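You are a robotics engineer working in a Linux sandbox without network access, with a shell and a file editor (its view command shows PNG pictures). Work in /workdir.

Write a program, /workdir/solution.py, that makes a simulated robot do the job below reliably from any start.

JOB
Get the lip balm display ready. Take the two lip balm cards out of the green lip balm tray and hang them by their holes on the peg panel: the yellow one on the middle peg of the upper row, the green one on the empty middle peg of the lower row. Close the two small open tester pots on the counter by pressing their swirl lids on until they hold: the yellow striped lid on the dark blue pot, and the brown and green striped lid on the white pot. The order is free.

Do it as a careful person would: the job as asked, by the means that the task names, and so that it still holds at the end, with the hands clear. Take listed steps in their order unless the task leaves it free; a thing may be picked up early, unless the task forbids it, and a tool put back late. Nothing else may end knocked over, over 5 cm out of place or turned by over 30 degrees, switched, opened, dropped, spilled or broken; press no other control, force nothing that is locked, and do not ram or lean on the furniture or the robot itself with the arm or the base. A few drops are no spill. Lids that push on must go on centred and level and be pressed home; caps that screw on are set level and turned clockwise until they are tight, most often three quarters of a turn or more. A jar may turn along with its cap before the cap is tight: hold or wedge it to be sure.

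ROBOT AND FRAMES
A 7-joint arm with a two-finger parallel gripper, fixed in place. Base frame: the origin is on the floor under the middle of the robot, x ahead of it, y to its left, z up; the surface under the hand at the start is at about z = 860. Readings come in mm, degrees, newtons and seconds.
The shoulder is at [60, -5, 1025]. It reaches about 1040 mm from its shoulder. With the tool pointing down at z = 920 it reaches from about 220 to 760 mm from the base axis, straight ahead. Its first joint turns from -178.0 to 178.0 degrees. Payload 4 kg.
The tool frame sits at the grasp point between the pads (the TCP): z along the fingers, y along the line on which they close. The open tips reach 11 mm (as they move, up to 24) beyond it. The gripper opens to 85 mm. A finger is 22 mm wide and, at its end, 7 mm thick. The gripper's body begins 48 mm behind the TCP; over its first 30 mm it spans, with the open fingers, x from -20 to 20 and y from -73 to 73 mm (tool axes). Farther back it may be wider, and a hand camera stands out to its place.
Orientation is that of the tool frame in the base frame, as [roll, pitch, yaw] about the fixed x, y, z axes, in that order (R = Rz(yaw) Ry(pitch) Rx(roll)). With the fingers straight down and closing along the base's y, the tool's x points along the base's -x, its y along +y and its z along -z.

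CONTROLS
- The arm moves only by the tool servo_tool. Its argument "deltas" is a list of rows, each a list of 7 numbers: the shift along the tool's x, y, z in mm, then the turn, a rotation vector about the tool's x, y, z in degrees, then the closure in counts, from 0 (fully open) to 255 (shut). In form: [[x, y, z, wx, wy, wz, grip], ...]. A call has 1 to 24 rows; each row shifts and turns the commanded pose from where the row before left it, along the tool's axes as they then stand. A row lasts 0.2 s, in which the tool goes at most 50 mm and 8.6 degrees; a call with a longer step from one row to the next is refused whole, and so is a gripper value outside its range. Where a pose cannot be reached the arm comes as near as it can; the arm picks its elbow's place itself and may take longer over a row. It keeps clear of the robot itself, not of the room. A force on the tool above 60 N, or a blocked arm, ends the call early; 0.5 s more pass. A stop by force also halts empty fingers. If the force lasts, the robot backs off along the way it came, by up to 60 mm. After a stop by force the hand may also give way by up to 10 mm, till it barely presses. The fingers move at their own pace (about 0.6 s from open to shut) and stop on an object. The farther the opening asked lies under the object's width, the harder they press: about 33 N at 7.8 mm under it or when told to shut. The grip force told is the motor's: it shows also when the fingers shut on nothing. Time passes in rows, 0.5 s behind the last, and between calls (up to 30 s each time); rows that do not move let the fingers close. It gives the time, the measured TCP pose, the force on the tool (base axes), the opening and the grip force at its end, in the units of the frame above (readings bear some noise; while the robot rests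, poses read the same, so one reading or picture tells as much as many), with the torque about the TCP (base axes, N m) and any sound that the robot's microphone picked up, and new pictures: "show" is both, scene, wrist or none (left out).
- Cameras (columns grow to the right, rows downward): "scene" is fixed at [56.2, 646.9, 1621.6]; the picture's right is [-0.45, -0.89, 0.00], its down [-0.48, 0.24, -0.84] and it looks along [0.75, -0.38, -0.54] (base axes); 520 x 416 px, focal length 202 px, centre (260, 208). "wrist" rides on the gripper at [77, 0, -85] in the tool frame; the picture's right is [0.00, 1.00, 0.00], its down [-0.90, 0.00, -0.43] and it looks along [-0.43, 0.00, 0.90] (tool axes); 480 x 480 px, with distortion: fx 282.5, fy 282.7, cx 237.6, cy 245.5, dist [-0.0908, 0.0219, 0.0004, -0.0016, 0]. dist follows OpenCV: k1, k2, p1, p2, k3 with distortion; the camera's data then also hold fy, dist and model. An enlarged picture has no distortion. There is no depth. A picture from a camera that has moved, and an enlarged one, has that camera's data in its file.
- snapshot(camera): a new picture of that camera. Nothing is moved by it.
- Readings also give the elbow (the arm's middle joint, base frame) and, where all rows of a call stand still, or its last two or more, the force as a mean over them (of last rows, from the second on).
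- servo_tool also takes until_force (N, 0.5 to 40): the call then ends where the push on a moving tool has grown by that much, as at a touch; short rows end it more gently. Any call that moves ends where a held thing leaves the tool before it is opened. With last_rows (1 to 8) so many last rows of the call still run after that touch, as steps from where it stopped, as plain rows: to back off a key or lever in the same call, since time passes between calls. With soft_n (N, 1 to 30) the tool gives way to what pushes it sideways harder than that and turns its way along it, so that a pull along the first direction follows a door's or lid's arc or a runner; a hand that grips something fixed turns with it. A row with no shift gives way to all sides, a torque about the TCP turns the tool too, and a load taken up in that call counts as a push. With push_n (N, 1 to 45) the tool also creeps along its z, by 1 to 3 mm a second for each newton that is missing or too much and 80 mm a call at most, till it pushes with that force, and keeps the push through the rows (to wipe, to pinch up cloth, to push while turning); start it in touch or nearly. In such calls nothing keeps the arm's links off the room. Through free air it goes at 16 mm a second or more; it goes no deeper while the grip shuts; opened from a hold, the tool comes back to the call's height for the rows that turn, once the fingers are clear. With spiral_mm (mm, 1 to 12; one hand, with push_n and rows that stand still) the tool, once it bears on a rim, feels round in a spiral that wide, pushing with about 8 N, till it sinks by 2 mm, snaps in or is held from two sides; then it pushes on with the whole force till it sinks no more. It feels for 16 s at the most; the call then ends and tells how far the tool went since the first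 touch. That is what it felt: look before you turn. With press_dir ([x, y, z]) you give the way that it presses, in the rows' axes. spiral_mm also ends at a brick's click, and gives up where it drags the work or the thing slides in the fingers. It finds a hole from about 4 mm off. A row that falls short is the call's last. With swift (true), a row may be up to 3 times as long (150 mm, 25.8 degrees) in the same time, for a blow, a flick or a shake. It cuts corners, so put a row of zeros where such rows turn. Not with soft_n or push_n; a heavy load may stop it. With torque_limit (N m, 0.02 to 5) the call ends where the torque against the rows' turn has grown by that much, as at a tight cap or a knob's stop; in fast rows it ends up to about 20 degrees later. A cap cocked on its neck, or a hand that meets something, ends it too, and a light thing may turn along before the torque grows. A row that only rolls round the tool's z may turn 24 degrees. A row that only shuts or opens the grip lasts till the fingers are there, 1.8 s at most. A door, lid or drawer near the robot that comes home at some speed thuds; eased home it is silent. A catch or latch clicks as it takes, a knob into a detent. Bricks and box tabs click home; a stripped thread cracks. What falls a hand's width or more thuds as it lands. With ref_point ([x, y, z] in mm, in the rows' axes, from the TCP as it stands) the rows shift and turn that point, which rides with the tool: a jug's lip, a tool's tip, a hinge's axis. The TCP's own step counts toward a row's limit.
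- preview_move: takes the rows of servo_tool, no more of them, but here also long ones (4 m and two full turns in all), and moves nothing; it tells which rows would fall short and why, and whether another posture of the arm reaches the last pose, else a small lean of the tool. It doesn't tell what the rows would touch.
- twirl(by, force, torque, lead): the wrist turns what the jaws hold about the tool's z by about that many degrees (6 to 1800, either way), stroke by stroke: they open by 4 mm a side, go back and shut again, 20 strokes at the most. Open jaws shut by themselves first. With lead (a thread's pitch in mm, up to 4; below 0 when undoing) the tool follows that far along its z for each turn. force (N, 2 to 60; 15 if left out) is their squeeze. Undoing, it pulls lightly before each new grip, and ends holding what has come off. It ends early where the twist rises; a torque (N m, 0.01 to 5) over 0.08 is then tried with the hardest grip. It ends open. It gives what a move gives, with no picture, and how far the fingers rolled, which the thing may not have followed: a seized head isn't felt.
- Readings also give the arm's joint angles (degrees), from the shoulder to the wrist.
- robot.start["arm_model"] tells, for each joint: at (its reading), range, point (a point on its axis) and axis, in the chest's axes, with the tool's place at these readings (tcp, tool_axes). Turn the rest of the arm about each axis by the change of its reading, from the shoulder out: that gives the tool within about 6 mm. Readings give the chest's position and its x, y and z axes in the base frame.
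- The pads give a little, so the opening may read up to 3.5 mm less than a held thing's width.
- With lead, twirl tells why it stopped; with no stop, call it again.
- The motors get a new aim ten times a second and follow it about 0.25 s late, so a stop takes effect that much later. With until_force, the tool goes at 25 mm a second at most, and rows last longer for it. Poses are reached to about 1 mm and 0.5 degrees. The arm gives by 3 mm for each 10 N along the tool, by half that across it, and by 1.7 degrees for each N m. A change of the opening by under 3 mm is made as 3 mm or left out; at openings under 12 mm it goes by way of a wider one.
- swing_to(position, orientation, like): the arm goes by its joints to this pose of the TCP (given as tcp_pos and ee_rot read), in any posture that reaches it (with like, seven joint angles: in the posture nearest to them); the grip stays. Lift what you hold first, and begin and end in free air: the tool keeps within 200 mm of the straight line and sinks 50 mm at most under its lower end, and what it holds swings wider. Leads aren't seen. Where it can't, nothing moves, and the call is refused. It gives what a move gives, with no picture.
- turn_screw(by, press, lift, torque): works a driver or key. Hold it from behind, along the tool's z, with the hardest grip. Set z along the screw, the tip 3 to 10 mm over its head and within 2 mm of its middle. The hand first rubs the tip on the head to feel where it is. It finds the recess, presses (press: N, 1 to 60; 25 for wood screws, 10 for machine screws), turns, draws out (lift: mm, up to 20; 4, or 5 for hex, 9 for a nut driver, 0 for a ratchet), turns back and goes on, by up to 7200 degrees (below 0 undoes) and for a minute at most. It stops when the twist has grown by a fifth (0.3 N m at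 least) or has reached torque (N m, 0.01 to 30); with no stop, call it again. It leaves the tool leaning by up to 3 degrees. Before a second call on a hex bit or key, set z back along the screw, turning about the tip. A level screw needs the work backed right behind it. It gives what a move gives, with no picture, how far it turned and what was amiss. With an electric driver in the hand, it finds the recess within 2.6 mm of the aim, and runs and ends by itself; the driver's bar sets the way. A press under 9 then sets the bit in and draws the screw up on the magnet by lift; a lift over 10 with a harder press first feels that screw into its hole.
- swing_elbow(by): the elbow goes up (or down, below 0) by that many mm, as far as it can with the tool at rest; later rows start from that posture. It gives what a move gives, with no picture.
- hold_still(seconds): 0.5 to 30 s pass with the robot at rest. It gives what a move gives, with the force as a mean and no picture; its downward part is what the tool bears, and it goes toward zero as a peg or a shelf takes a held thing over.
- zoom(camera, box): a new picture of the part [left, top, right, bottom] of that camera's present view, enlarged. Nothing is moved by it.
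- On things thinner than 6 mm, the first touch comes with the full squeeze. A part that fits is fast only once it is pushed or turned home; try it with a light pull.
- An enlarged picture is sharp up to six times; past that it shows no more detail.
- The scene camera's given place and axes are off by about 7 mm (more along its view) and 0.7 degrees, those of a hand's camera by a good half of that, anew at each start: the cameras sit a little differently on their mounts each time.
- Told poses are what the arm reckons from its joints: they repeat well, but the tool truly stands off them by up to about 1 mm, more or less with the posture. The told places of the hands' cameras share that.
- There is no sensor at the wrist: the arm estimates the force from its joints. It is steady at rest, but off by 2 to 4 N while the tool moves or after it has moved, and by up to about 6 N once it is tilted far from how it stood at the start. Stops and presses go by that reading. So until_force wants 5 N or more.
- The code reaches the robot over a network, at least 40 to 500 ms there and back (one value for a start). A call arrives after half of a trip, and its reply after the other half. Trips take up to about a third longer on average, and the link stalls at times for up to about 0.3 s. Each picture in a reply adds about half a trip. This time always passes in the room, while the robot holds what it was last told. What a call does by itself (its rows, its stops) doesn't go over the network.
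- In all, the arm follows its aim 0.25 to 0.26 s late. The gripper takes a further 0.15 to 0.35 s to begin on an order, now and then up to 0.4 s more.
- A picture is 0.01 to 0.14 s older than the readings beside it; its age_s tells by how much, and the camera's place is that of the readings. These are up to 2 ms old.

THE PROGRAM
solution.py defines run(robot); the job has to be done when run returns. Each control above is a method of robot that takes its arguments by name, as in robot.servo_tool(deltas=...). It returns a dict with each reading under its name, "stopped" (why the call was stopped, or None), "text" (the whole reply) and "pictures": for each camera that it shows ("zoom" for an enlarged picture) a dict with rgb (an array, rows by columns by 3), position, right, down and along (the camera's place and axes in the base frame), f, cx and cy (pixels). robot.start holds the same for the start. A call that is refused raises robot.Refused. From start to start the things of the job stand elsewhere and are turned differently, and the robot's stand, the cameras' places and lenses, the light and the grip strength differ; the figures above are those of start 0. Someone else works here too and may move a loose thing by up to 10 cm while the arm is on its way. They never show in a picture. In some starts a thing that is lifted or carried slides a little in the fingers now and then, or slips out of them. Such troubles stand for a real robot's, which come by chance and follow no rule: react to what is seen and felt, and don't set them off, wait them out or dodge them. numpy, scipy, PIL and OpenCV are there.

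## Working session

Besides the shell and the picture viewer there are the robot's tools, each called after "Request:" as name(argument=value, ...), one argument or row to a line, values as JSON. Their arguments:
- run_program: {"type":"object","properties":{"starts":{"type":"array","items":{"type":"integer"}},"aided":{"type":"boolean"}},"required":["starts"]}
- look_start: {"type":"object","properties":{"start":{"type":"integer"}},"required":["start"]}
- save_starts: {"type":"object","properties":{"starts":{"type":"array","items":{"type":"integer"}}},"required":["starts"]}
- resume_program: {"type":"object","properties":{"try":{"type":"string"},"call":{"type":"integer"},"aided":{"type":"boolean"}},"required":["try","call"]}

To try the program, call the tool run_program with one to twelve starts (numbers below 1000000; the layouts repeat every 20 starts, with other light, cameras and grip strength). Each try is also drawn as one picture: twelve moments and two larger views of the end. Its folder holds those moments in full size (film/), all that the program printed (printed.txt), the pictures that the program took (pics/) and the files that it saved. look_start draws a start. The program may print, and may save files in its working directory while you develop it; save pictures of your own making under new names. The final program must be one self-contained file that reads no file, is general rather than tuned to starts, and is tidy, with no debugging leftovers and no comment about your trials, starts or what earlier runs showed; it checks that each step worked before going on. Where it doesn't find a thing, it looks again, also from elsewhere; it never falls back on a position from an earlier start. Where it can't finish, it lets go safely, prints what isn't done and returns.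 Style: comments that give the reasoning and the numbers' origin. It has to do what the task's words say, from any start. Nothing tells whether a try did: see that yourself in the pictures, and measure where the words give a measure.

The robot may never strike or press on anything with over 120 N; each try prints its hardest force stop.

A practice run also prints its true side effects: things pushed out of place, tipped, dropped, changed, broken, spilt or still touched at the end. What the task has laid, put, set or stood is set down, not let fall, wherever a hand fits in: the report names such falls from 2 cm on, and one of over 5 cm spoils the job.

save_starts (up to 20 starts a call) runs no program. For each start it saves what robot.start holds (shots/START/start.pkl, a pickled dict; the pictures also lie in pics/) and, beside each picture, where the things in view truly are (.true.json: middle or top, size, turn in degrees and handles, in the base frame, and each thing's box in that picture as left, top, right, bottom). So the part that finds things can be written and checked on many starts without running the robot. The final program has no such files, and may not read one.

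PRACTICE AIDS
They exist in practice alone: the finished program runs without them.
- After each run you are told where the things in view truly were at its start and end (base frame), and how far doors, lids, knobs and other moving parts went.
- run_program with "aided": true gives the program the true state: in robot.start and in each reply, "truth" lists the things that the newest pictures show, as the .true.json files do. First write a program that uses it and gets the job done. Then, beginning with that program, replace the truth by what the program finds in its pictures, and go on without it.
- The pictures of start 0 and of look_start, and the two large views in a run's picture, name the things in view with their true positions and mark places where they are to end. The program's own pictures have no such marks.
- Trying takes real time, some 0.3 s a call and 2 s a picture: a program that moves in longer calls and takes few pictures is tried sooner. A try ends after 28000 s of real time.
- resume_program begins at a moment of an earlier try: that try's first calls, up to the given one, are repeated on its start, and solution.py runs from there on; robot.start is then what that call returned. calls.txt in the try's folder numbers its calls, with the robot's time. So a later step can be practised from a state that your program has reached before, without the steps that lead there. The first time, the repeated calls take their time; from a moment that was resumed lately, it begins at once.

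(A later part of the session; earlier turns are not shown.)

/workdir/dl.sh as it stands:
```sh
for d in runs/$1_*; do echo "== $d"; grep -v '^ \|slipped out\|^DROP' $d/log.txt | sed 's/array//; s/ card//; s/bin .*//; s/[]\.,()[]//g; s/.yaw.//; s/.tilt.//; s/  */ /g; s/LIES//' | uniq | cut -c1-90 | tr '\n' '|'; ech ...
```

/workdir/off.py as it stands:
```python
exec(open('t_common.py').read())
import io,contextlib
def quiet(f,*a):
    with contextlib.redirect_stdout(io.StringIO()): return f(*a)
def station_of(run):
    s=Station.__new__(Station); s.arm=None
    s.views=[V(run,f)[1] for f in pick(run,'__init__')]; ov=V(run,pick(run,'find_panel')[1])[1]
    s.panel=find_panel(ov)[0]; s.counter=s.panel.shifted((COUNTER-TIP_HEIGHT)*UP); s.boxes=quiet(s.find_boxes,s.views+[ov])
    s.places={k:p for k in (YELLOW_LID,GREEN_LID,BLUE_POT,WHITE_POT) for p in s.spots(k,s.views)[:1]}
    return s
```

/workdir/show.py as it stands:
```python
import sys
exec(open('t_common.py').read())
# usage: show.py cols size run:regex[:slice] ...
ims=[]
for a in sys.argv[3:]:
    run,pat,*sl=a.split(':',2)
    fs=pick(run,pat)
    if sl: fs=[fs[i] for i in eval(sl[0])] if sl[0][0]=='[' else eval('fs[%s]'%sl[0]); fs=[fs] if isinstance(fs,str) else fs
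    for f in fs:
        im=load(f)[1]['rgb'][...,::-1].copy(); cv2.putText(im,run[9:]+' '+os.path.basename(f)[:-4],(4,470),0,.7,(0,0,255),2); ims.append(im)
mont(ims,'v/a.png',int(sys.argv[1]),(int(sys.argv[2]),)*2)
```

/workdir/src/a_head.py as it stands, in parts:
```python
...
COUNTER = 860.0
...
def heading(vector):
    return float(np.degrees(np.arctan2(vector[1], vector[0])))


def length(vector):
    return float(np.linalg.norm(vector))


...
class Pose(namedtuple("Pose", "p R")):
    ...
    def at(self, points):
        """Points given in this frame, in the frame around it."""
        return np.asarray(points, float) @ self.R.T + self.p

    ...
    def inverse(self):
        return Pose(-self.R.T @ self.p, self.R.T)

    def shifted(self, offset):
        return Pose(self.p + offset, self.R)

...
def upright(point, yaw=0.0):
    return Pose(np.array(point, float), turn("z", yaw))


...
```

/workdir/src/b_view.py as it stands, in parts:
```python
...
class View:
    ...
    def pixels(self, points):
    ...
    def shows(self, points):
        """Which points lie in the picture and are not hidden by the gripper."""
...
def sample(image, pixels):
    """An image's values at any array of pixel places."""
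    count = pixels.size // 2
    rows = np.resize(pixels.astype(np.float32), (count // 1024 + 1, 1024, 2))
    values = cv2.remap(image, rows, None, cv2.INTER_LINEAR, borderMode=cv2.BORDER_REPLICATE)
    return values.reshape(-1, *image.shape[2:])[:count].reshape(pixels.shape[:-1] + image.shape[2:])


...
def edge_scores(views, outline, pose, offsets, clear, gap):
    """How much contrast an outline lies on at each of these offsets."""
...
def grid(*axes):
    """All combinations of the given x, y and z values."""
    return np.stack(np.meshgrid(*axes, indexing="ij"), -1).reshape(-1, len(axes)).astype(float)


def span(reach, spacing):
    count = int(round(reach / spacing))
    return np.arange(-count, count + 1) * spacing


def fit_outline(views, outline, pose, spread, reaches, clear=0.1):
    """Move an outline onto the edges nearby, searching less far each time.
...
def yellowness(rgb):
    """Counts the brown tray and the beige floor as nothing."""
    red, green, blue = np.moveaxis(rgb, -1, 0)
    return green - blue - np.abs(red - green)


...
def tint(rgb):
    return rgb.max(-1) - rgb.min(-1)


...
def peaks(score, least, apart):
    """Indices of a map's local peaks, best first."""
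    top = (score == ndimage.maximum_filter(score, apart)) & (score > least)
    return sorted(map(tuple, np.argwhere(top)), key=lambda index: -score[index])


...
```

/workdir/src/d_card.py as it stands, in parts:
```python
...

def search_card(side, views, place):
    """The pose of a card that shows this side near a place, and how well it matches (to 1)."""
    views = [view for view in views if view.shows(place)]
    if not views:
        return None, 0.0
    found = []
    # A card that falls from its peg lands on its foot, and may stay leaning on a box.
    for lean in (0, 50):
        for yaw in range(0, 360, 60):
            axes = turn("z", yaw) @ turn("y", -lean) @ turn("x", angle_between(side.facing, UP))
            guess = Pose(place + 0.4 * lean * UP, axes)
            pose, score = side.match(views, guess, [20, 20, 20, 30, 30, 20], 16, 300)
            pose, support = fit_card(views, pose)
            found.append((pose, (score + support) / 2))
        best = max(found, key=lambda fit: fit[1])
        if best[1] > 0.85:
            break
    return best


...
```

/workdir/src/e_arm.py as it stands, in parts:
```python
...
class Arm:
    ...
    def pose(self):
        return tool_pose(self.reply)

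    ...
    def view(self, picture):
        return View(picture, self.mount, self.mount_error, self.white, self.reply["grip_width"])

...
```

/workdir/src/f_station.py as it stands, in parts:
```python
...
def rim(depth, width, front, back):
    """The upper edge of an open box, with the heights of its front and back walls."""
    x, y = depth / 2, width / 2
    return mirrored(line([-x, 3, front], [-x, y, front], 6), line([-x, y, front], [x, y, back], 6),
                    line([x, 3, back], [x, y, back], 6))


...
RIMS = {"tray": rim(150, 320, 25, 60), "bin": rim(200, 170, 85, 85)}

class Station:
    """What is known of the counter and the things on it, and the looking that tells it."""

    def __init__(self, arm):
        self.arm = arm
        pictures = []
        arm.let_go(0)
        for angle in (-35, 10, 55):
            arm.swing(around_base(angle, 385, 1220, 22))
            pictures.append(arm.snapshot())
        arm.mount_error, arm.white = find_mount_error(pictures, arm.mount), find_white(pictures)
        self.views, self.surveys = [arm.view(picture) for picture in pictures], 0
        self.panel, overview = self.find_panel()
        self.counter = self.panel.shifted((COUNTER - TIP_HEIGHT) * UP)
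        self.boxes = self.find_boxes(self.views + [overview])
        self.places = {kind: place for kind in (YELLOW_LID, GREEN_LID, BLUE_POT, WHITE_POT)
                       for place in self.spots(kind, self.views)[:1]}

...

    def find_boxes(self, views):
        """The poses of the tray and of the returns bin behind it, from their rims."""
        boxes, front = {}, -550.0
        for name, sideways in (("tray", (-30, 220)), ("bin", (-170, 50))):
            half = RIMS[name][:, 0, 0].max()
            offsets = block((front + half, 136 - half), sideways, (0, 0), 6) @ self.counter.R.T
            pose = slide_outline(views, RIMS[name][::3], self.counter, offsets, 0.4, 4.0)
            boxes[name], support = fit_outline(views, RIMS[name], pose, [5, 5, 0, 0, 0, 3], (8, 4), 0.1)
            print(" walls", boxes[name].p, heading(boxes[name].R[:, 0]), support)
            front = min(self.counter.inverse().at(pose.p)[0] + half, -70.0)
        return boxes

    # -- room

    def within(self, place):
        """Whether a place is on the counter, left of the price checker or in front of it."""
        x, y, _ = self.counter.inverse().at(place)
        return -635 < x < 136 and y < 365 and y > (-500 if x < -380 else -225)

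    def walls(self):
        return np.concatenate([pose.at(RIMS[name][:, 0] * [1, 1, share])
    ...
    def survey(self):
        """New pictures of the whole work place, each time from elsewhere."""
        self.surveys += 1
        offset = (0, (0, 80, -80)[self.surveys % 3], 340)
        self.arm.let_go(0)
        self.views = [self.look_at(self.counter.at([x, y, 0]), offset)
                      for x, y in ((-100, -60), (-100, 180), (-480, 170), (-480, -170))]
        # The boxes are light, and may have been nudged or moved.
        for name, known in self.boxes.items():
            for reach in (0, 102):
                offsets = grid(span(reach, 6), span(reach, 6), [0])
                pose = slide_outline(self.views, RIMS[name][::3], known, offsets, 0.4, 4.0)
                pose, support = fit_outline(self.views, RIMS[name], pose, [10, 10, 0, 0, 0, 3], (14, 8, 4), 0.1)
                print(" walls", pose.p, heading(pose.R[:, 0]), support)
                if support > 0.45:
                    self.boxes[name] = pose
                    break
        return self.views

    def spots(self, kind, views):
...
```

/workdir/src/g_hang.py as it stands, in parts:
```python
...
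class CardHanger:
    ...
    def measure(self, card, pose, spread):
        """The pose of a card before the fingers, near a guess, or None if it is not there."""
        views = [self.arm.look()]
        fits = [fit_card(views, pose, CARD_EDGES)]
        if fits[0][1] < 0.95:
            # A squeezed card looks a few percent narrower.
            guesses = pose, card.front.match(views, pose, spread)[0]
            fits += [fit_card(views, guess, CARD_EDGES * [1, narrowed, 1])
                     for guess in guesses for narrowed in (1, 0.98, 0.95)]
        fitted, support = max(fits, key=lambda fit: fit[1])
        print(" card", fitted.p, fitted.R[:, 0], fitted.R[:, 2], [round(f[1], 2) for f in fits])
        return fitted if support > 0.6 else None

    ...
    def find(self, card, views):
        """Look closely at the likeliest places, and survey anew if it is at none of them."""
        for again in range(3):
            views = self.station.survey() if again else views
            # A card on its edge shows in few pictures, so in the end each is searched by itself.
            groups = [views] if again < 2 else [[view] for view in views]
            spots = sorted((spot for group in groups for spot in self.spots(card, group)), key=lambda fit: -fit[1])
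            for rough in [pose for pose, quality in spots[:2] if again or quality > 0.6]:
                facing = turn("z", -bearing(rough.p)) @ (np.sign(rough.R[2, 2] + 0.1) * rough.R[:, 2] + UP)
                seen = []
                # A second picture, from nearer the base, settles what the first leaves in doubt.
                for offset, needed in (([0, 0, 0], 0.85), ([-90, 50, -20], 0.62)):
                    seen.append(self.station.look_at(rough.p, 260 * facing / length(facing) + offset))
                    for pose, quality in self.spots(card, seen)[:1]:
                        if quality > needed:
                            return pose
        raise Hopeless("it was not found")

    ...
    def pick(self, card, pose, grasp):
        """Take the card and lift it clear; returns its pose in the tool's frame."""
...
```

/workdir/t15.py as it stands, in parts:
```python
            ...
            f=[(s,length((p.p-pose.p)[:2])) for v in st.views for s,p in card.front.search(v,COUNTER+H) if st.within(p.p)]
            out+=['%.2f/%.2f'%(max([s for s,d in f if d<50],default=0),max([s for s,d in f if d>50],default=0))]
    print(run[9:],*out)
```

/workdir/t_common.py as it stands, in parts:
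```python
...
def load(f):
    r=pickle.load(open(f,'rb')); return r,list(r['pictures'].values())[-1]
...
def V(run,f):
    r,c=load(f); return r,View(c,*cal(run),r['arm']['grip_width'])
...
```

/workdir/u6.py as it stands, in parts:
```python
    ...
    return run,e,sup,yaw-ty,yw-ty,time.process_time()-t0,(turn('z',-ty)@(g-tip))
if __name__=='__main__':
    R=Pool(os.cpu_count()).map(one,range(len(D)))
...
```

```bash
cd /workdir && bash dl.sh 069; grep -c "REFUSED" runs/069*/log.txt; grep -c SHORT runs/069*/log.txt
```

```text
== runs/069_start220
 -48 -19 20 1 0 | -89 -82 19 186 167 | -40 -39 58 25 44 |yellow: there was no room to lay it down| -129 -33 20 28 0 |RESULT yellow None drops 3| -130 -28 19 223 167 | -113 -69 18 252 160 | -119 -77 19 169 167 |green: it lies face down where the hand has no room| -119 -77 19 169 167 |green: it lies face down where the hand has no room|RESULT green it lies face down where the hand has no room drops 3|
== runs/069_start222
 -113 170 16 274 167 | -111 163 16 269 167 | -432 -32 17 292 0 | -427 -30 17 291 0 |RESULT yellow None drops 3| -52 158 16 171 167 | -143 -85 45 270 50 |green: it was not found| -143 -85 45 270 50 |green: it was not found|RESULT green it was not found drops 2|
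== runs/069_start223
 -211 83 20 3 168 | -207 94 22 1 170 | -126 -8 38 -8 134 | -43 11 17 17 0 |RESULT yellow None drops 3| -35 -13 17 11 0 | -35 -10 17 3 0 | -93 -5 17 -8 0 |green: it was not where it had been seen| -39 -21 17 1 0 |green: it was not where it had been seen| -223 81 20 -2 0 |green: it was not where it had been seen| -223 81 20 -2 0 |green: it was not where it had been seen|RESULT green it was not where it had been seen drops 3|
== runs/069_start225
 13 67 17 23 0 | -99 177 16 241 167 | -85 129 16 216 167 |RESULT yellow None drops 3| -101 148 16 99 167 | -72 153 16 226 167 | -147 -11 61 -16 56 |RESULT green None drops 3|
== runs/069_start226
 -159 69 17 -2 0 | -38 236 16 268 167 | -80 -119 20 3 0 |yellow: it lies where the hand has no room| -80 -119 20 3 0 |yellow: it lies where the hand has no room|RESULT yellow it lies where the hand has no room drops 3|
== runs/069_start228
 -106 -86 19 185 167 | -69 165 16 189 167 | -118 -56 19 108 167 | -65 -25 19 108 167 |RESULT yellow None drops 3| -308 124 20 0 0 | -140 -40 19 286 167 |green: it lies face down where the hand has no room| -140 -40 19 286 167 |green: it lies face down where the hand has no room|RESULT green it lies face down where the hand has no room drops 1|
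runs/069_start220/log.txt:0
runs/069_start222/log.txt:0
runs/069_start223/log.txt:0
runs/069_start225/log.txt:0
runs/069_start226/log.txt:0
runs/069_start228/log.txt:0
runs/069_start220/log.txt:0
runs/069_start222/log.txt:0
runs/069_start223/log.txt:0
runs/069_start225/log.txt:0
runs/069_start226/log.txt:0
runs/069_start228/log.txt:0
```

```bash
cd /workdir; grep -n -B7 "not where it had" runs/069_start223/log.txt | grep -v "snapshot" | cut -c1-190 | head -40; python show.py 4 400 069_start223:measure:-4:
```

```text
476-  359 approach servo t773.5 p[607.3, 260.3, 1010.1] r[177.4, -26.3, 27.1] F[-0.6, 0.0, -0.6] w61.6 g0.1 q[27, 25, 1, 87, 3, 42, -1]   
478- spot [630.5 263.3 852. ] [ 1. -0. -0.] [0.  0.1 1. ] 0.94
479-  361 pick servo t775.6 p[607.2, 260.2, 1010.2] r[177.4, -26.4, 27.1] F[-0.6, 0.1, -0.6] w61.6 g0.0 q[27, 25, 1, 87, 2, 41, -1]   
480-  362 approach servo t778.0 p[607.1, 272.9, 929.8] r[173.6, 0.4, -1.0] F[-1.0, 0.2, 1.9] w61.6 g0.1 q[33, 50, 9, 51, -1, 83, -27]   
482- card [628.7 260.2 855.3] [1.  0.  0.1] [-0.1 -0.   1. ] [0.85, 0.85, 0.77, 0.81, 0.85, 0.8, 0.82]
483:green card: it was not where it had been seen
--
553-  410 approach servo t883.3 p[606.4, 255.3, 1010.0] r[177.7, -26.2, 26.3] F[-1.6, -0.1, 0.7] w61.6 g0.0 q[24, 25, -4, 88, 6, 42, -4]   
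555- spot [630.1 258.  852.2] [ 1.  -0.1 -0. ] [0.  0.1 1. ] 0.93
556-  412 pick servo t885.4 p[606.4, 255.2, 1010.2] r[177.7, -26.2, 26.3] F[-1.7, -0.2, 0.8] w61.6 g0.1 q[24, 25, -4, 88, 6, 42, -4]   
557-  413 approach servo t888.0 p[607.2, 268.9, 930.2] r[173.4, 0.7, -4.2] F[-1.8, -1.4, 2.1] w61.6 g0.1 q[31, 50, 5, 51, 2, 84, -32]   
559- card [627.7 255.3 855.5] [ 1.  -0.   0.1] [-0.1 -0.   1. ] [0.85, 0.85, 0.8, 0.82, 0.85, 0.8, 0.82]
560:green card: it was not where it had been seen
--
595- spot [630.5 259.2 853.9] [ 1.  -0.1 -0. ] [0.  0.1 1. ] 0.95
596- room 17.11608671859517
597-  433 pick servo t950.5 p[595.4, 239.9, 1008.0] r[-179.7, -31.3, 23.7] F[-1.3, -1.4, 1.9] w61.2 g0.1 q[34, 21, 13, 98, -11, 32, 9]   
598-  434 approach servo t953.2 p[608.6, 267.2, 933.2] r[175.3, 1.1, -3.7] F[-0.2, -0.3, 0.7] w61.2 g0.0 q[36, 50, 21, 52, -12, 84, -23]   
600- card [627.5 255.7 855.8] [ 1.  -0.   0.1] [-0.1 -0.   1. ] [0.85, 0.85, 0.79, 0.78, 0.85, 0.82, 0.77]
601:green card: it was not where it had been seen
--
622- spot [629.9 258.5 853.3] [ 1.  -0.1 -0. ] [0.  0.1 1. ] 0.93
623- room 15.20214655145844
624-  450 pick servo t998.7 p[606.8, 248.1, 1011.0] r[179.5, -26.3, 24.5] F[-1.5, 0.6, 0.5] w61.2 g0.1 q[30, 24, 8, 88, -5, 41, 4]   
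625-  451 approach servo t1001.4 p[608.1, 268.4, 931.9] r[173.8, 1.2, -4.0] F[-0.6, -0.5, 2.3] w61.2 g0.1 q[35, 50, 17, 50, -8, 85, -26]   
627- card [627.9 255.4 855.5] [ 1.  -0.   0.1] [-0.1 -0.   1. ] [0.86, 0.86, 0.8, 0.8, 0.86, 0.83, 0.8]
628:green card: it was not where it had been seen
--
637- spot [629.6 258.5 853.4] [ 1.  -0.1 -0. ] [0.  0.1 1. ] 0.93
638- room 15.179336466492828
639-  458 pick servo t1030.2 p[606.7, 248.5, 1011.1] r[179.4, -26.1, 24.7] F[-1.2, 0.3, -0.3] w61.2 g0.0 q[30, 24, 9, 88, -5, 42, 4]   
640-  459 approach servo t1032.8 p[607.3, 268.8, 931.8] r[173.4, 1.2, -3.8] F[-0.3, -1.1, 3.4] w61.2 g0.2 q[35, 51, 16, 50, -7, 85, -26]   
642- card [627.8 255.4 855.7] [ 1.  -0.   0.1] [-0.1 -0.   1. ] [0.86, 0.86, 0.78, 0.81, 0.86, 0.82, 0.81]
643:green card: it was not where it had been seen
--
652- spot [629.7 258.3 852.6] [ 1.  -0.1 -0. ] [0.  0.1 1. ] 0.94
653- room 15.0548394986821
654-  466 pick servo t1061.0 p[607.1, 249.3, 1011.1] r[179.1, -26.1, 24.6] F[-0.1, -1.5, 0.3] w61.2 g0.2 q[30, 24, 8, 88, -4, 42, 3]   
655-  467 approach servo t1063.7 p[607.3, 267.7, 931.3] r[174.5, 1.0, -3.7] F[-1.4, 0.1, 2.5] w61.2 g0.1 q[34, 50, 15, 52, -7, 83, -26]   
657- card [627.6 255.3 855.7] [ 1.  -0.   0.1] [-0.1 -0.   1. ] [0.86, 0.86, 0.78, 0.8, 0.86, 0.78, 0.8]
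```

View /workdir/v/a.png

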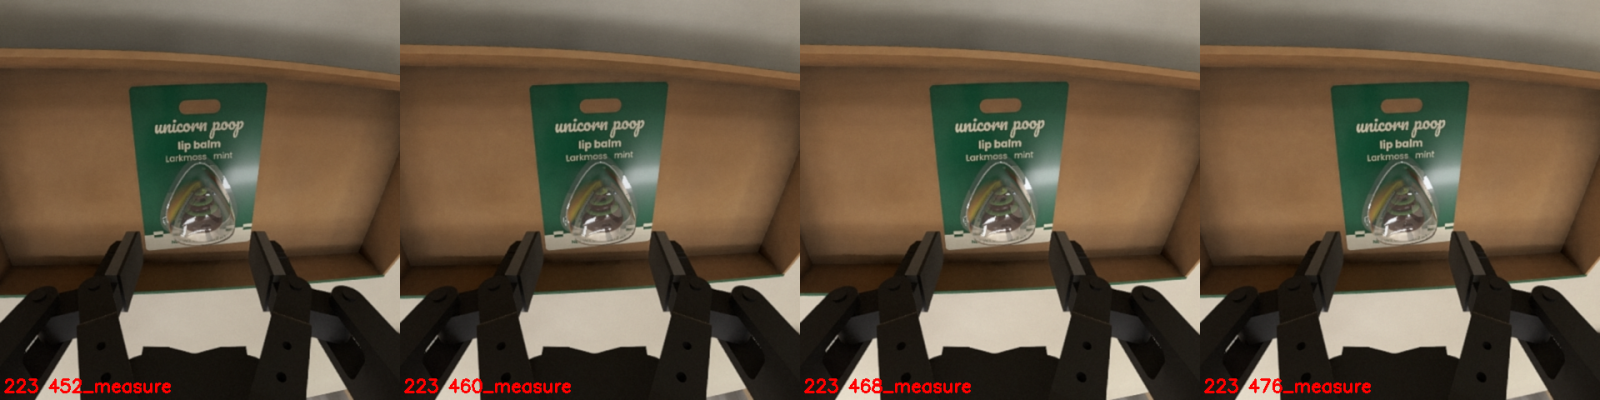

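```bash
cd /workdir && python - <<'E'
def sub(f,a,b):
    s=open(f).read(); assert s.count(a)==1,(f,a,s.count(a)); open(f,'w').write(s.replace(a,b))
sub('src/d_card.py','''def search_card(side''','''def grounded(pose, view):
    """A squeezed card looks smaller, as if it lay under the counter; this puts it back on top."""
    if pose.R[2, 2] < 0.97 or pose.p[2] > COUNTER - 2:
        return pose
    sight = pose.p - view.camera.p
    # The tray's floor is 3 mm thick.
    return upright(pose.p + sight * (COUNTER + 3 - pose.p[2]) / sight[2], heading(pose.R[:, 0]))


def search_card(side''')
g='src/g_hang.py'
sub(g,'return fitted if support > 0.6 else None','return grounded(fitted, views[0]) if support > 0.6 else None')
sub(g,'''                        if quality > needed:
                            return pose
''','''                        if quality > needed:
                            return grounded(pose, seen[0])
''')
E
tail -22 runs/069_start226/log.txt | grep -v "snapshot\|withdraw" | cut -c1-150; echo; for s in 220 228; do echo == $s; awk '/RESULT yellow/{f=1} f' runs/069_start$s/log.txt | grep " pinch\|LIES\|walls\|^green" | cut -c1-200 | tail -22; done
```

```text
  133 approach servo t297.9 p[319.9, 371.6, 1093.5] r[165.3, -25.0, 64.4] F[-0.3, 0.5, 0.3] w85.1 g0.2 q[48, 3, -18, 102, 20, 52, -14]   
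  135 approach servo t301.4 p[336.2, 64.9, 1094.3] r[166.1, -23.9, 23.9] F[-0.1, 0.8, -0.8] w85.1 g0.1 q[28, -21, -2, 120, 18, 60, -15]   
 walls [633.  183.4 860. ] 0.6139242559349691 0.208
 walls [544.5 231.9 860. ] 0.661743087492195 0.3465346534653465
 walls [731.4  60.2 860. ] -1.1191636755630192 0.5966386554621849
LIES (array([ -80., -119.,   20.]), 'yaw', 3, 'tilt', 0) bin [-116. -117.]
 spot [765.7  56.8 861.1] [ 1.  0. -0.] [0. 0. 1.] 0.87
  137 approach servo t306.4 p[739.3, 55.0, 1009.2] r[179.8, -27.7, 4.7] F[-1.0, -0.6, 0.8] w85.1 g0.1 q[10, 34, 10, 73, -8, 46, 6]   
 spot [766.3  57.  862.6] [ 1.  0. -0.] [ 0. -0.  1.] 0.82
  139 approach servo t309.8 p[658.3, 72.0, 1000.2] r[164.3, -31.2, 17.6] F[0.6, -1.1, 0.4] w85.1 g0.1 q[28, 24, 21, 97, 9, 29, -5]   
 spot [766.3  56.9 862.8] [ 1.  0. -0.] [ 0. -0.  1.] 0.83
 room -inf
 grasp (0, 20, 0) -6.475616771287719
yellow card: it lies where the hand has no room
RESULT yellow card it lies where the hand has no room drops 3

== 220
  276 pinch servo t629.0 p[668.4, 113.9, 1078.7] r[-174.9, 0.1, 21.3] F[-1.5, 0.4, 0.1] w0.7 g23.7 q[5, 52, -18, 21, 9, 109, 8]   
green card: it slipped out of the fingers
 walls [485.8 276.9 860. ] 0.2142702811431304 0.5191256830601093
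 walls [721.3 109.3 860. ] 8.081491163924063 0.273972602739726
 walls [620.4  77.4 860. ] -1.0306109907301315 0.20588235294117646
LIES (array([-113.,  -69.,   18.]), 'yaw', 252, 'tilt', 160) bin [-78. -54.]
 pinch [ 0.1  0.  -1. ] 51.97801485113328 90
  340 pinch servo t752.9 p[689.3, 91.8, 1013.5] r[-179.7, -16.5, 8.3] F[-0.1, 0.3, 0.3] w52.2 g0.2 q[21, 36, 25, 67, -18, 64, 12]   
  346 pinch servo t767.6 p[683.5, 136.7, 906.4] r[-175.0, 0.0, -87.9] F[-1.0, -1.0, -0.2] w52.2 g0.0 q[18, 48, 12, 60, -8, 68, -96]   
  347 pinch servo t771.0 p[682.9, 135.8, 976.7] r[-175.1, 0.0, -87.9] F[0.6, 0.9, -0.3] w0.7 g23.4 q[18, 45, 12, 52, -8, 79, -96]   
  349 pinch servo t773.6 p[682.6, 135.7, 1076.3] r[-175.2, 0.0, -87.9] F[-0.2, 1.3, 0.5] w0.7 g23.1 q[16, 46, 12, 31, -9, 98, -97]   
green card: it slipped out of the fingers
 walls [488.5 278.1 860. ] 0.18187111970620634 0.7339901477832512
 walls [713.1 117.1 860. ] -0.7046425598391746 0.192
 walls [643.1  76.  860. ] -1.1545429278208927 0.2672413793103448
LIES (array([-119.,  -77.,   19.]), 'yaw', 169, 'tilt', 167) bin [-78. -54.]
green card: it lies face down where the hand has no room
 walls [487.8 277.3 860. ] 0.38408181810973197 0.5380710659898477
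 walls [718.5 107.  860. ] 4.079453020705277 0.16296296296296298
 walls [638.9  51.5 860. ] -1.5639812634605725 0.32710280373831774
LIES (array([-119.,  -77.,   19.]), 'yaw', 169, 'tilt', 167) bin [-78. -54.]
green card: it lies face down where the hand has no room
== 228
 walls [ 566.5 -128.4  860. ] -45.107446766285754 0.6517857142857143
 walls [ 605.7 -409.9  860. ] -43.38859112523933 0.10365853658536585
 walls [ 598.6 -361.5  860. ] -45.37795590973624 0.18072289156626506
LIES (array([-308.,  124.,   20.]), 'yaw', 0, 'tilt', 0) bin [-81. -61.]
green card: it slipped out of the fingers
 walls [ 563.3 -126.2  860. ] -46.058092474930696 0.5233160621761658
 walls [ 606.5 -413.7  860. ] -39.85747660346691 0.128
 walls [ 601.7 -357.8  860. ] -45.294316031866124 0.2550335570469799
LIES (array([-140.,  -40.,   19.]), 'yaw', 286, 'tilt', 167) bin [-81. -61.]
green card: it lies face down where the hand has no room
 walls [ 565.2 -128.6  860. ] -44.73832597654567 0.8115183246073299
 walls [ 602.9 -416.7  860. ] -40.82567460564103 0.16546762589928057
 walls [ 525.7 -352.6  860. ] -44.103227377797545 0.1308411214953271
LIES (array([-140.,  -40.,   19.]), 'yaw', 286, 'tilt', 167) bin [-81. -61.]
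green card: it lies face down where the hand has no room
```

```bash
cd /workdir && python show.py 4 400 069_start226:look_at:[-1] 069_start220:look_at:[-1] 069_start228:look_at:[-1] 069_start222:look_at:[-9]
```

```text
(no output)
```

View /workdir/v/a.png

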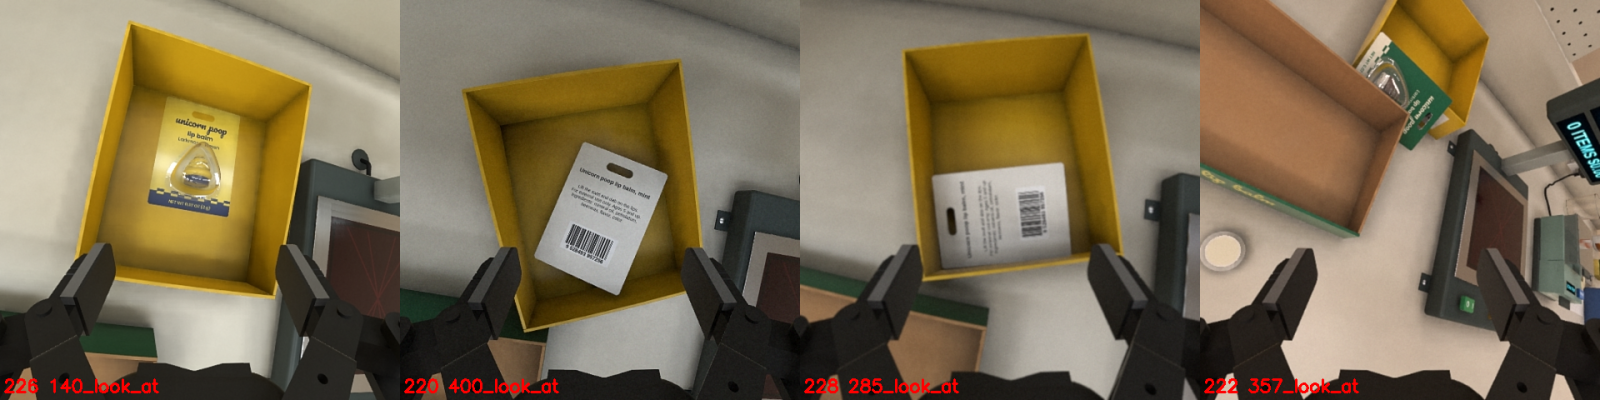

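```bash
cd /workdir && grep " walls" runs/069_start226/log.txt | cut -c1-70; cat > t27.py <<'E'
exec(open('off.py').read())
for run in [os.path.basename(r) for r in sorted(glob.glob('runs/06[3459]_*'))]:
    st=station_of(run); T={}
    for f in pick(run,'__init__|find_panel')[:6]:
        for t in load(f)[0].get('truth',[]): T[t['name']]=t
    e=[round(length((st.boxes[k].p-T[n]['centre'])[:2])) if n in T else None for k,n in (('tray','lip balm tray'),('bin','returns bin'))]
    print(run[:3],run[9:],e,end=' | ')
E
python t27.py
```

```text
 walls [634.7 185.8 860. ] -0.7032998828456518 0.24731182795698925
 walls [826.8  64.6 860. ] -1.0222972569872837 0.328125
 walls [634.7 185.1 860. ] 0.8567368277403623 0.17408906882591094
 walls [529.3 231.4 860. ] 0.8752299270455886 0.37433155080213903
 walls [820.4  59.4 860. ] -0.2642969354560417 0.33858267716535434
 walls [731.6  60.1 860. ] -0.8931835115502986 0.5416666666666666
 walls [637.5 184.4 860. ] -0.590173852019036 0.2116788321167883
 walls [534.4 233.7 860. ] -2.4643383342325538 0.28378378378378377
 walls [733.2  53.4 860. ] 2.27651281386342 0.47368421052631576
 walls [636.1 183.8 860. ] 0.04020261271340952 0.3629032258064516
 walls [533.  228.8 860. ] -0.27928773627661113 0.2935323383084577
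 walls [732.7  56.5 860. ] 0.5072536002002032 0.574468085106383
 walls [633.  183.4 860. ] 0.6139242559349691 0.208
 walls [544.5 231.9 860. ] 0.661743087492195 0.3465346534653465
 walls [731.4  60.2 860. ] -1.1191636755630192 0.5966386554621849
063 218 [None, None] | 063 219 [2, None] | 063 220 [2, 4] | 063 221 [5, 6] | 063 222 [1, None] | 063 223 [3, None] | 063 224 [2, None] | 063 225 [4, None] | 063 226 [4, None] | 063 227 [4, None] | 063 228 [2, None] | 063 229 [2, 5] | 064 220 [2, 4] | 064 221 [5, 6] | 064 222 [1, None] | 064 223 [3, None] | 064 225 [4, None] | 064 229 [3, 5] | 065 221 [5, 6] | 065 222 [1, None] | 065 223 [25, None] | 065 226 [138, None] | 065 228 [3, None] | 065 229 [1, 5] | 069 220 [2, 4] | 069 222 [1, None] | 069 223 [5, None] | 069 225 [4, None] | 069 226 [138, None] | 069 228 [3, None] | 
```

```bash
cd /workdir && cat > t28.py <<'E'
exec(open('off.py').read())
from multiprocessing import Pool
cv2.setNumThreads(1)
def cands(st,views,name,ahead,side,turns,K=5):
    steps=np.arange(*ahead,6),np.arange(*side,6),[0]
    offsets=grid(*steps)@st.counter.R.T; out=[]
    for yaw in turns:
        fr=st.counter*upright([0,0,0],yaw)
        sc=edge_scores(views,RIMS[name][::3],fr,offsets,0.4,4.0).reshape(len(steps[0]),-1)
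        out+=[(sc[i],fr.shifted(offsets.reshape(*sc.shape,3)[i])) for i in peaks(sc,0,5)[:K]]
    out=sorted(out,key=lambda o:-o[0])[:K]
    return [(s/out[0][0],*fit_outline(views,RIMS[name],g,[5,5,0,0,0,3],(8,4),0.1)) for s,g in out]
def job(run):
    st=station_of(run); T={}
    for f in pick(run,'.'):
        for t in load(f)[0].get('truth',[]): T.setdefault(t['name'],t)
        if 'returns bin' in T and 'lip balm tray' in T: break
    views=st.views+[V(run,pick(run,'find_panel')[1])[1]]; s=run[:3]+run[9:]
    for k,n,a,b in (('tray','lip balm tray',(-475,-100),(-30,225)),('bin','returns bin',(-220,40),(-170,55))):
        if n not in T: continue
        c=cands(st,views,k,a,b,(0,)); d=[length((x[1].p-T[n]['centre'])[:2]) for x in c]
        g=[x for x,e in zip(c,d) if e<12]; w=[x for x,e in zip(c,d) if e>=12]; key=lambda x:x[0]+x[2]
        f=lambda L:'%.2f/%.2f'%(max(L,key=key)[0],max(L,key=key)[2]) if L else '-'
        s+=f'  {k} {st.counter.inverse().at(T[n]["centre"])[:2].round().astype(int)} old{length((st.boxes[k].p-T[n]["centre"])[:2]):.0f} T {f(g)} F {f(w)}'
    return s
if __name__=='__main__':
    runs=[os.path.basename(r) for r in sorted(glob.glob('runs/063_*')+glob.glob('runs/06[59]_start22[36]')+glob.glob('runs/06[12]_*'))]
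    with Pool(2) as p: print('\n'.join(p.map(job,runs)))
E
OMP_NUM_THREADS=1 python t28.py
```

```text
06116  tray [-284   65] old3 T 1.00/0.46 F 0.90/0.34  bin [ -52 -103] old6 T - F 1.00/0.55
061212  tray [-363   59] old2 T 1.00/0.51 F 0.83/0.43  bin [-131 -109] old2 T 1.00/0.69 F 0.75/0.60
061215  tray [-372   53] old2 T 1.00/0.61 F 0.74/0.42  bin [-138 -112] old6 T 1.00/0.47 F 0.76/0.49
0613  tray [-202   86] old5 T 1.00/0.48 F 0.81/0.33  bin [ 25 -88] old28 T - F 1.00/0.49
06216  tray [-284   64] old3 T 1.00/0.34 F 0.94/0.31  bin [ -53 -104] old6 T 0.99/0.50 F 1.00/0.54
062212  tray [-364   58] old2 T 1.00/0.49 F 0.70/0.42  bin [-132 -109] old3 T 1.00/0.55 F 0.74/0.57
062215  tray [-372   54] old2 T 1.00/0.64 F 0.72/0.53  bin [-138 -111] old6 T 1.00/0.48 F 0.74/0.46
0623  tray [-202   87] old5 T 1.00/0.50 F 0.86/0.42
063218  tray [-202   63] old2 T 1.00/0.55 F 0.89/0.39  bin [  30 -105] old2 T 0.99/0.47 F 1.00/0.53
063219  tray [-267   72] old2 T 1.00/0.55 F 0.75/0.40  bin [-37 -98] old3 T 1.00/0.39 F 0.75/0.36
063220  tray [-312  117] old2 T 1.00/0.61 F 0.83/0.48  bin [-81 -51] old4 T 1.00/0.54 F 0.59/0.45
063221  tray [-365   64] old5 T 1.00/0.65 F 0.77/0.58  bin [-134 -105] old6 T 1.00/0.55 F 0.77/0.52
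063222  tray [-241   64] old1 T 1.00/0.50 F 0.76/0.64  bin [  -8 -103] old36 T 0.93/0.35 F 1.00/0.43
063223  tray [-203   57] old3 T 0.86/0.35 F 1.00/0.22  bin [  30 -109] old28 T 0.92/0.38 F 1.00/0.45
063224  tray [-238   69] old2 T 1.00/0.55 F 0.78/0.47  bin [  -7 -100] old4 T 1.00/0.40 F 0.98/0.43
063225  tray [-256   83] old4 T 1.00/0.53 F 0.69/0.33  bin [-29 -91] old11 T 1.00/0.54 F 1.00/0.61
063226  tray [-348   45] old4 T 1.00/0.47 F 0.81/0.27  bin [-113 -118] old7 T 1.00/0.33 F 0.60/0.46
063227  tray [-228   62] old4 T 1.00/0.39 F 0.86/0.31  bin [   4 -105] old38 T 0.94/0.47 F 1.00/0.40
063228  tray [-308  120] old2 T 1.00/0.60 F 0.91/0.49  bin [-82 -56] old4 T 1.00/0.42 F 0.65/0.42
063229  tray [-374   59] old2 T 1.00/0.52 F 0.76/0.54  bin [-141 -108] old5 T 1.00/0.57 F 0.73/0.55
065223  tray [-203   56] old25 T 1.00/0.45 F 0.98/0.23  bin [  30 -110] old28 T 0.89/0.53 F 0.92/0.49
065226  tray [-348   44] old138 T 1.00/0.49 F 0.98/0.26  bin [-113 -118] old94 T 1.00/0.37 F 0.60/0.41
069223  tray [-204   55] old5 T 0.99/0.52 F 1.00/0.25  bin [  30 -110] old34 T 0.91/0.47 F 1.00/0.55
069226  tray [-349   44] old138 T 1.00/0.47 F 0.98/0.25  bin [-113 -118] old93 T 1.00/0.48 F 0.65/0.45
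```

```bash
cd /workdir && python - <<'E'
f='src/f_station.py'
s=open(f).read()
i=s.index('    def find_boxes('); j=s.index('    # -- room')
s=s[:i]+'''    def find_boxes(self, views, turns=(0,)):
        """The poses of the tray and of the returns bin behind it, from their rims.

        Other edges are as plain as a rim, so the best few places are fitted and compared.
        """
        boxes = {}
        for name, ahead, sideways in (("tray", (-475, -100), (-30, 225)), ("bin", (-220, 40), (-170, 55))):
            steps = np.arange(*ahead, 6), np.arange(*sideways, 6), [0]
            offsets = grid(*steps) @ self.counter.R.T
            frames = [self.counter * upright([0, 0, 0], yaw) for yaw in turns]
            scores = np.array([edge_scores(views, RIMS[name][::3], frame, offsets, 0.4, 4.0) for frame in frames])
            scores = scores.reshape(len(frames), len(steps[0]), -1) / (scores.max() + 1e-9)
            offsets, fits = offsets.reshape(*scores.shape[1:], 3), []
            for index in peaks(scores, -1, 5)[:5]:
                guess = frames[index[0]].shifted(offsets[index[1:]])
                pose, support = fit_outline(views, RIMS[name], guess, [5, 5, 0, 0, 0, 3], (8, 4), 0.1)
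                fits.append((scores[index] + support, pose))
            boxes[name] = max(fits, key=lambda fit: fit[0])[1]
            print(" walls", boxes[name].p, heading(boxes[name].R[:, 0]), [round(fit[0], 2) for fit in fits])
        return boxes

'''+s[j:]
i=s.index('        # The boxes are light'); j=s.index('        return self.views\n')
s=s[:i]+'''        # The boxes are light, and may have been nudged or moved.
        self.boxes = self.find_boxes(self.views, span(24, 6))
'''+s[j:]
open(f,'w').write(s)
E
cat > t29.py <<'E'
exec(open('off.py').read())
from multiprocessing import Pool
import time
cv2.setNumThreads(1)
def job(run):
    st=station_of(run); out=[]; grp=[]
    for f in pick(run,'look_at'):
        r,v=V(run,f)
        if v.camera.p[2]<COUNTER+320: grp=[]; continue
        grp.append((r,v))
        if len(grp)==4:
            T={t['name']:t for r,_ in grp for t in r['truth']}
            b=quiet(st.find_boxes,[v for _,v in grp],span(24,6)); grp=[]
            out.append('/'.join('%.0f,%.0f'%(length((b[k].p-T[n]['centre'])[:2]),heading(b[k].R[:,0])-T[n]['yaw']-90) if n in T else '-' for k,n in (('tray','lip balm tray'),('bin','returns bin'))))
    return run[:3]+run[9:]+' '+' '.join(out)
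if __name__=='__main__':
    runs=[os.path.basename(r) for r in sorted(glob.glob('runs/069_*')+glob.glob('runs/065_start22[19]'))]
    with Pool(2) as p: print('\n'.join(p.map(job,runs)))
E
time OMP_NUM_THREADS=1 python t29.py
```

```text
065221 113,-0/9,-2 97,-22/12,6 63,14/14,1 40,5/23,-2 169,2/12,6 230,0/13,1 187,-1/1,-1 213,-10/12,6 230,-1/14,1 179,-0/22,2 169,2/8,4 174,-0/2,1 178,-0/23,3
065229 216,-0/7,-2 195,24/9,2 48,-1/4,1 139,-7/13,-4 149,-25/11,5 48,-1/5,1 48,4/6,-5 145,-24/11,5 48,-1/12,3 138,-7/7,-2 146,-24/7,0
069220 112,5/2,-0 140,-1/22,-1 186,23/4,-1 2,-1/8,-3 175,23/1,0 180,23/4,-1 2,-1/3,-0 228,-5/9,2 197,21/4,-1
069222 1,0/10,-4 1,-0/2,-1 1,0/5,1 1,0/10,-3 1,-1/3,-1 1,-0/4,1 1,0/8,-2 0,-0/6,-1 1,-0/3,1 1,0/7,-2 1,-0/5,-2
069223 4,0/12,-1 5,-1/5,-1 2,-1/9,-1 2,-0/15,-6 2,-1/3,1 2,-1/3,1 2,-0/15,-5 2,-1/4,1 1,-0/3,1 2,0/15,-5 1,-1/5,1
069225 1,1/2,-0 2,0/3,-1 1,0/5,2 2,0/1,-0 3,0/3,-2 1,-0/7,-1
069226 200,5/8,-1 1,0/7,2 46,-1/12,1 41,0/8,-1
069228 2,0/3,2 1,-0/1,-0 43,2/7,2 151,19/5,1 1,-0/3,0 161,13/8,2 2,0/5,1
real	0m55.219s
user	1m44.759s
sys	0m2.977s
```

```bash
cd /workdir && python - <<'E'
f='src/f_station.py'
s=open(f).read()
i=s.index('    def find_boxes('); j=s.index('    # -- room')
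s=s[:i].rstrip()+'\n\n'+s[j:]
s=s.replace('''

class Station:''','''

def find_box(views, rim, near, reaches, turns=(0,)):
    """The pose of a box within reach of a given one, and its share of matched edges.

    Other edges are as plain as a rim, so the best few places are fitted and compared.
    """
    steps = [span(reach, 6) for reach in reaches]
    offsets = grid(*steps, [0]) @ near.R.T
    frames = [near * upright([0, 0, 0], yaw) for yaw in turns]
    scores = np.array([edge_scores(views, rim[::3], frame, offsets, 0.4, 4.0) for frame in frames])
    scores = scores.reshape(len(frames), *map(len, steps)) / (scores.max() + 1e-9)
    offsets = offsets.reshape(*scores.shape[1:], 3)
    fits = [(fit_outline(views, rim, frames[index[0]].shifted(offsets[index[1:]]), [5, 5, 0, 0, 0, 3], (8, 4)),
             scores[index]) for index in peaks(scores, -1, 5)[:5]]
    return max(fits, key=lambda fit: fit[0][1] + fit[1])[0]


class Station:''')
s=s.replace('''        self.boxes = self.find_boxes(self.views + [overview])
''','''        # The tray stands in the middle of the counter, the bin behind it and more to the right.
        self.boxes = {name: find_box(self.views + [overview], RIMS[name], self.counter * upright(middle), (190, 125))[0]
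                      for name, middle in (("tray", [-290, 95, 0]), ("bin", [-90, -60, 0]))}
''')
i=s.index('        # The boxes are light'); j=s.index('        return self.views\n')
s=s[:i]+'''        # The boxes are light, and may have been nudged or moved.
        for name, known in self.boxes.items():
            for reach, turns in ((12, (0,)), (102, span(24, 6))):
                pose, support = find_box(self.views, RIMS[name], known, (reach, reach), turns)
                print(" walls", pose.p, heading(pose.R[:, 0]), support)
                if support > 0.45:
                    self.boxes[name] = pose
                    break
'''+s[j:]
open(f,'w').write(s)
s=open('off.py').read()
s=s.replace("s.boxes=quiet(s.find_boxes,s.views+[ov])","s.boxes={n:find_box(s.views+[ov],RIMS[n],s.counter*upright(m),(190,125))[0] for n,m in (('tray',[-290,95,0]),('bin',[-90,-60,0]))}")
open('off.py','w').write(s)
s=open('t29.py').read()
s=s.replace("b=quiet(st.find_boxes,[v for _,v in grp],span(24,6)); grp=[]","""b=st.boxes; tag=''
            for name,known in b.items():
                for reach,turns in ((12,(0,)),(102,span(24,6))):
                    pose,sup=find_box([v for _,v in grp],RIMS[name],known,(reach,reach),turns)
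                    if sup>0.45: b[name]=pose; tag+='*'*(reach>12); break
            grp=[]""").replace("'returns bin'))))","'returns bin')))+tag)")
open('t29.py','w').write(s)
E
time OMP_NUM_THREADS=1 python t29.py
```

```text
065221 4,1/10,-1 25,1/10,-1 11,0/2,1 1,1/1,-1 2,0/82,-1* 1,-0/82,-1 1,1/33,0* 2,0/33,0 1,0/3,1* 1,1/35,-6 2,0/11,4* 1,-0/27,4* 2,1/55,0*
065229 3,1/8,-0 1,-0/18,6* 0,-0/18,6 2,1/1,1 1,-0/1,1 0,-0/4,1 2,1/8,-0 1,0/18,5* 0,-0/18,5 1,0/1,1 1,-0/1,1
069220 3,-1/5,-1 1,-1/2,-1 0,-1/29,-25 2,-1/3,0* 2,-0/1,0 1,0/4,-1 2,-1/39,3 2,-1/34,1 1,-1/7,0*
069222 1,0/36,0 0,-0/36,0 1,0/4,1* 0,0/4,1 1,-0/3,1 0,-0/4,1 1,0/1,1 0,-0/1,1 0,-0/3,1 1,0/3,1 1,-0/3,1
069223 18,1/275,0** 3,0/275,0 14,-0/282,-0* 5,5/307,1 2,-1/307,2* 2,-0/337,-4* 1,0/337,-4 1,0/337,-4 8,0/337,-4 3,-0/337,-4 1,-0/337,-4
069225 1,0/5,-0* 0,-0/6,-0 1,0/8,-0 0,0/2,-1 0,-0/8,3 1,-0/4,1
069226 4,-0/12,-0 0,0/6,2 0,0/4,0 4,-0/4,0
069228 2,0/3,1 1,-0/24,-16 1,-0/24,-16 2,0/4,0* 1,-0/5,0 1,0/5,0 2,0/5,0
real	0m43.448s
user	1m21.236s
sys	0m2.641s
```

```bash
cd /workdir && cat > t30.py <<'E'
exec(open('off.py').read())
from multiprocessing import Pool
cv2.setNumThreads(1)
def boxcol(rgb):
    return rgb[...,0]-rgb[...,2]
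M={'bin':lambda rgb:yellowness(rgb)/0.1,'tray':lambda rgb:np.minimum((tint(rgb)-0.06)/0.05,(0.15-yellowness(rgb))/0.05)}
def fb(views,name,near,reaches,turns=(0,)):
    rim=RIMS[name]; steps=[span(r,6) for r in reaches]; offsets=grid(*steps,[0])@near.R.T
    body=np.concatenate([rim[::6,0]*[.95,.95,h] for h in (1,.1)])
    sc=[]
    masks=[np.clip(M[name](cv2.GaussianBlur(v.rgb,(0,0),1)),0,1).astype(np.float32) for v in views]
    for yaw in turns:
        pts=(near*upright([0,0,0],yaw)).at(body)+offsets[:,None]
        sh=np.array([v.shows(pts) for v in views]); val=np.array([sample(m,v.pixels(pts)) for v,m in zip(views,masks)])
        sc.append((val*sh).sum((0,2))/(sh.sum((0,2))+10))
    sc=np.array(sc); i=np.unravel_index(sc.argmax(),sc.shape)
    g=(near*upright([0,0,0],turns[i[0]])).shifted(offsets[i[1]])
    return g,sc.max(),*fit_outline(views,rim,g,[5,5,0,0,0,3],(8,4))
def job(run):
    st=station_of(run); out=[]; grp=[]; T0={}
    for f in pick(run,'.'):
        for t in load(f)[0].get('truth',[]): T0.setdefault(t['name'],t)
        if 'returns bin' in T0 and 'lip balm tray' in T0: break
    def ev(views,T,turns):
        s=''
        for k,n,m in (('bin','returns bin',[-90,-60,0]),):
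            if n not in T: s+='-'; continue
            g,sc,p,sup=fb(views,k,st.counter*upright(m),(190,125),turns)
            s+='%.0f>%.0f,%.0f(%.2f)'%(length((g.p-T[n]['centre'])[:2]),length((p.p-T[n]['centre'])[:2]),heading(p.R[:,0])-T[n]['yaw']-90,sc)
        return s
    out.append(ev(st.views+[V(run,pick(run,'find_panel')[1])[1]],T0,(0,))+' |')
    for f in pick(run,'look_at'):
        r,v=V(run,f)
        if v.camera.p[2]<COUNTER+320: grp=[]; continue
        grp.append((r,v))
        if len(grp)==4 and len(out)<8:
            out.append(ev([v for _,v in grp],{t['name']:t for r,_ in grp for t in r['truth']},span(24,6))); grp=[]
    return run[:3]+run[9:]+' '+' '.join(out)
if __name__=='__main__':
    runs=[os.path.basename(r) for r in sorted(glob.glob('runs/069_*')+glob.glob('runs/065_start22[19]')+glob.glob('runs/063_start2[12][4789]')+glob.glob('runs/061_*'))]
    with Pool(2) as p: print('\n'.join(p.map(job,runs)))
E
time OMP_NUM_THREADS=1 python t30.py
```

```text
06116 8>4,-2(0.83) | 2>2,-0(0.80) 14>12,7(0.75)
061212 8>5,-0(0.81) | 7>5,4(0.81) 9>11,5(0.78) 7>2,2(0.81) 7>4,4(0.80) 9>10,4(0.78)
061215 6>5,0(0.82) | 7>2,-1(0.79) 6>4,-1(0.73) - -
0613 8>3,-1(0.81) | 5>2,0(0.80) 65>60,-2(0.78) 3>5,1(0.79) 5>2,0(0.79)
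063218 6>2,-1(0.82) | 7>1,0(0.77)
063219 6>6,0(0.84) |
063224 5>8,1(0.82) |
063227 10>12,-2(0.81) | 5>1,1(0.79)
063228 5>8,2(0.78) |
063229 3>4,1(0.80) |
065221 4>3,1(0.81) | 10>1,-1(0.80) 6>10,6(0.73) 4>2,1(0.80) 10>1,-1(0.81) 6>10,6(0.73) 4>3,1(0.80) 10>1,-1(0.81)
065229 3>4,1(0.79) | 10>2,-2(0.82) 7>11,6(0.71) 8>4,1(0.81) 10>3,-3(0.82) 7>11,6(0.71) 8>5,1(0.81) 10>1,-1(0.81)
069220 4>5,-1(0.83) | 6>3,1(0.78) 8>2,-1(0.79) 4>5,2(0.78) 6>3,0(0.72) 3>1,0(0.81) 6>4,-1(0.72) 4>2,1(0.71)
069222 3>2,0(0.82) | 3>1,-0(0.79) 3>3,-1(0.79) 3>3,1(0.78) 3>1,-0(0.79) 4>3,-1(0.77) 7>8,-2(0.73) 7>3,-0(0.73)
069223 6>2,-0(0.82) | 2>2,0(0.74) 66>67,-2(0.76) 2>2,1(0.75) 5>3,-1(0.72) 41>40,-2(0.74) 5>2,0(0.72) 5>3,0(0.75)
069225 9>10,2(0.81) | 2>2,-0(0.81) 8>7,2(0.72) 3>5,2(0.78) 3>2,-1(0.79) 3>3,-1(0.73) 6>8,-3(0.71)
069226 7>7,2(0.82) | 8>2,-1(0.77) 7>11,5(0.73) 7>6,2(0.75) 8>3,-1(0.77)
069228 5>8,2(0.78) | 4>1,1(0.70) 6>6,1(0.77) 8>6,3(0.75) 6>2,1(0.75) 2>2,-0(0.77) 11>13,-2(0.70) 12>13,3(0.70)
real	1m45.922s
user	3m15.529s
sys	0m6.242s
```

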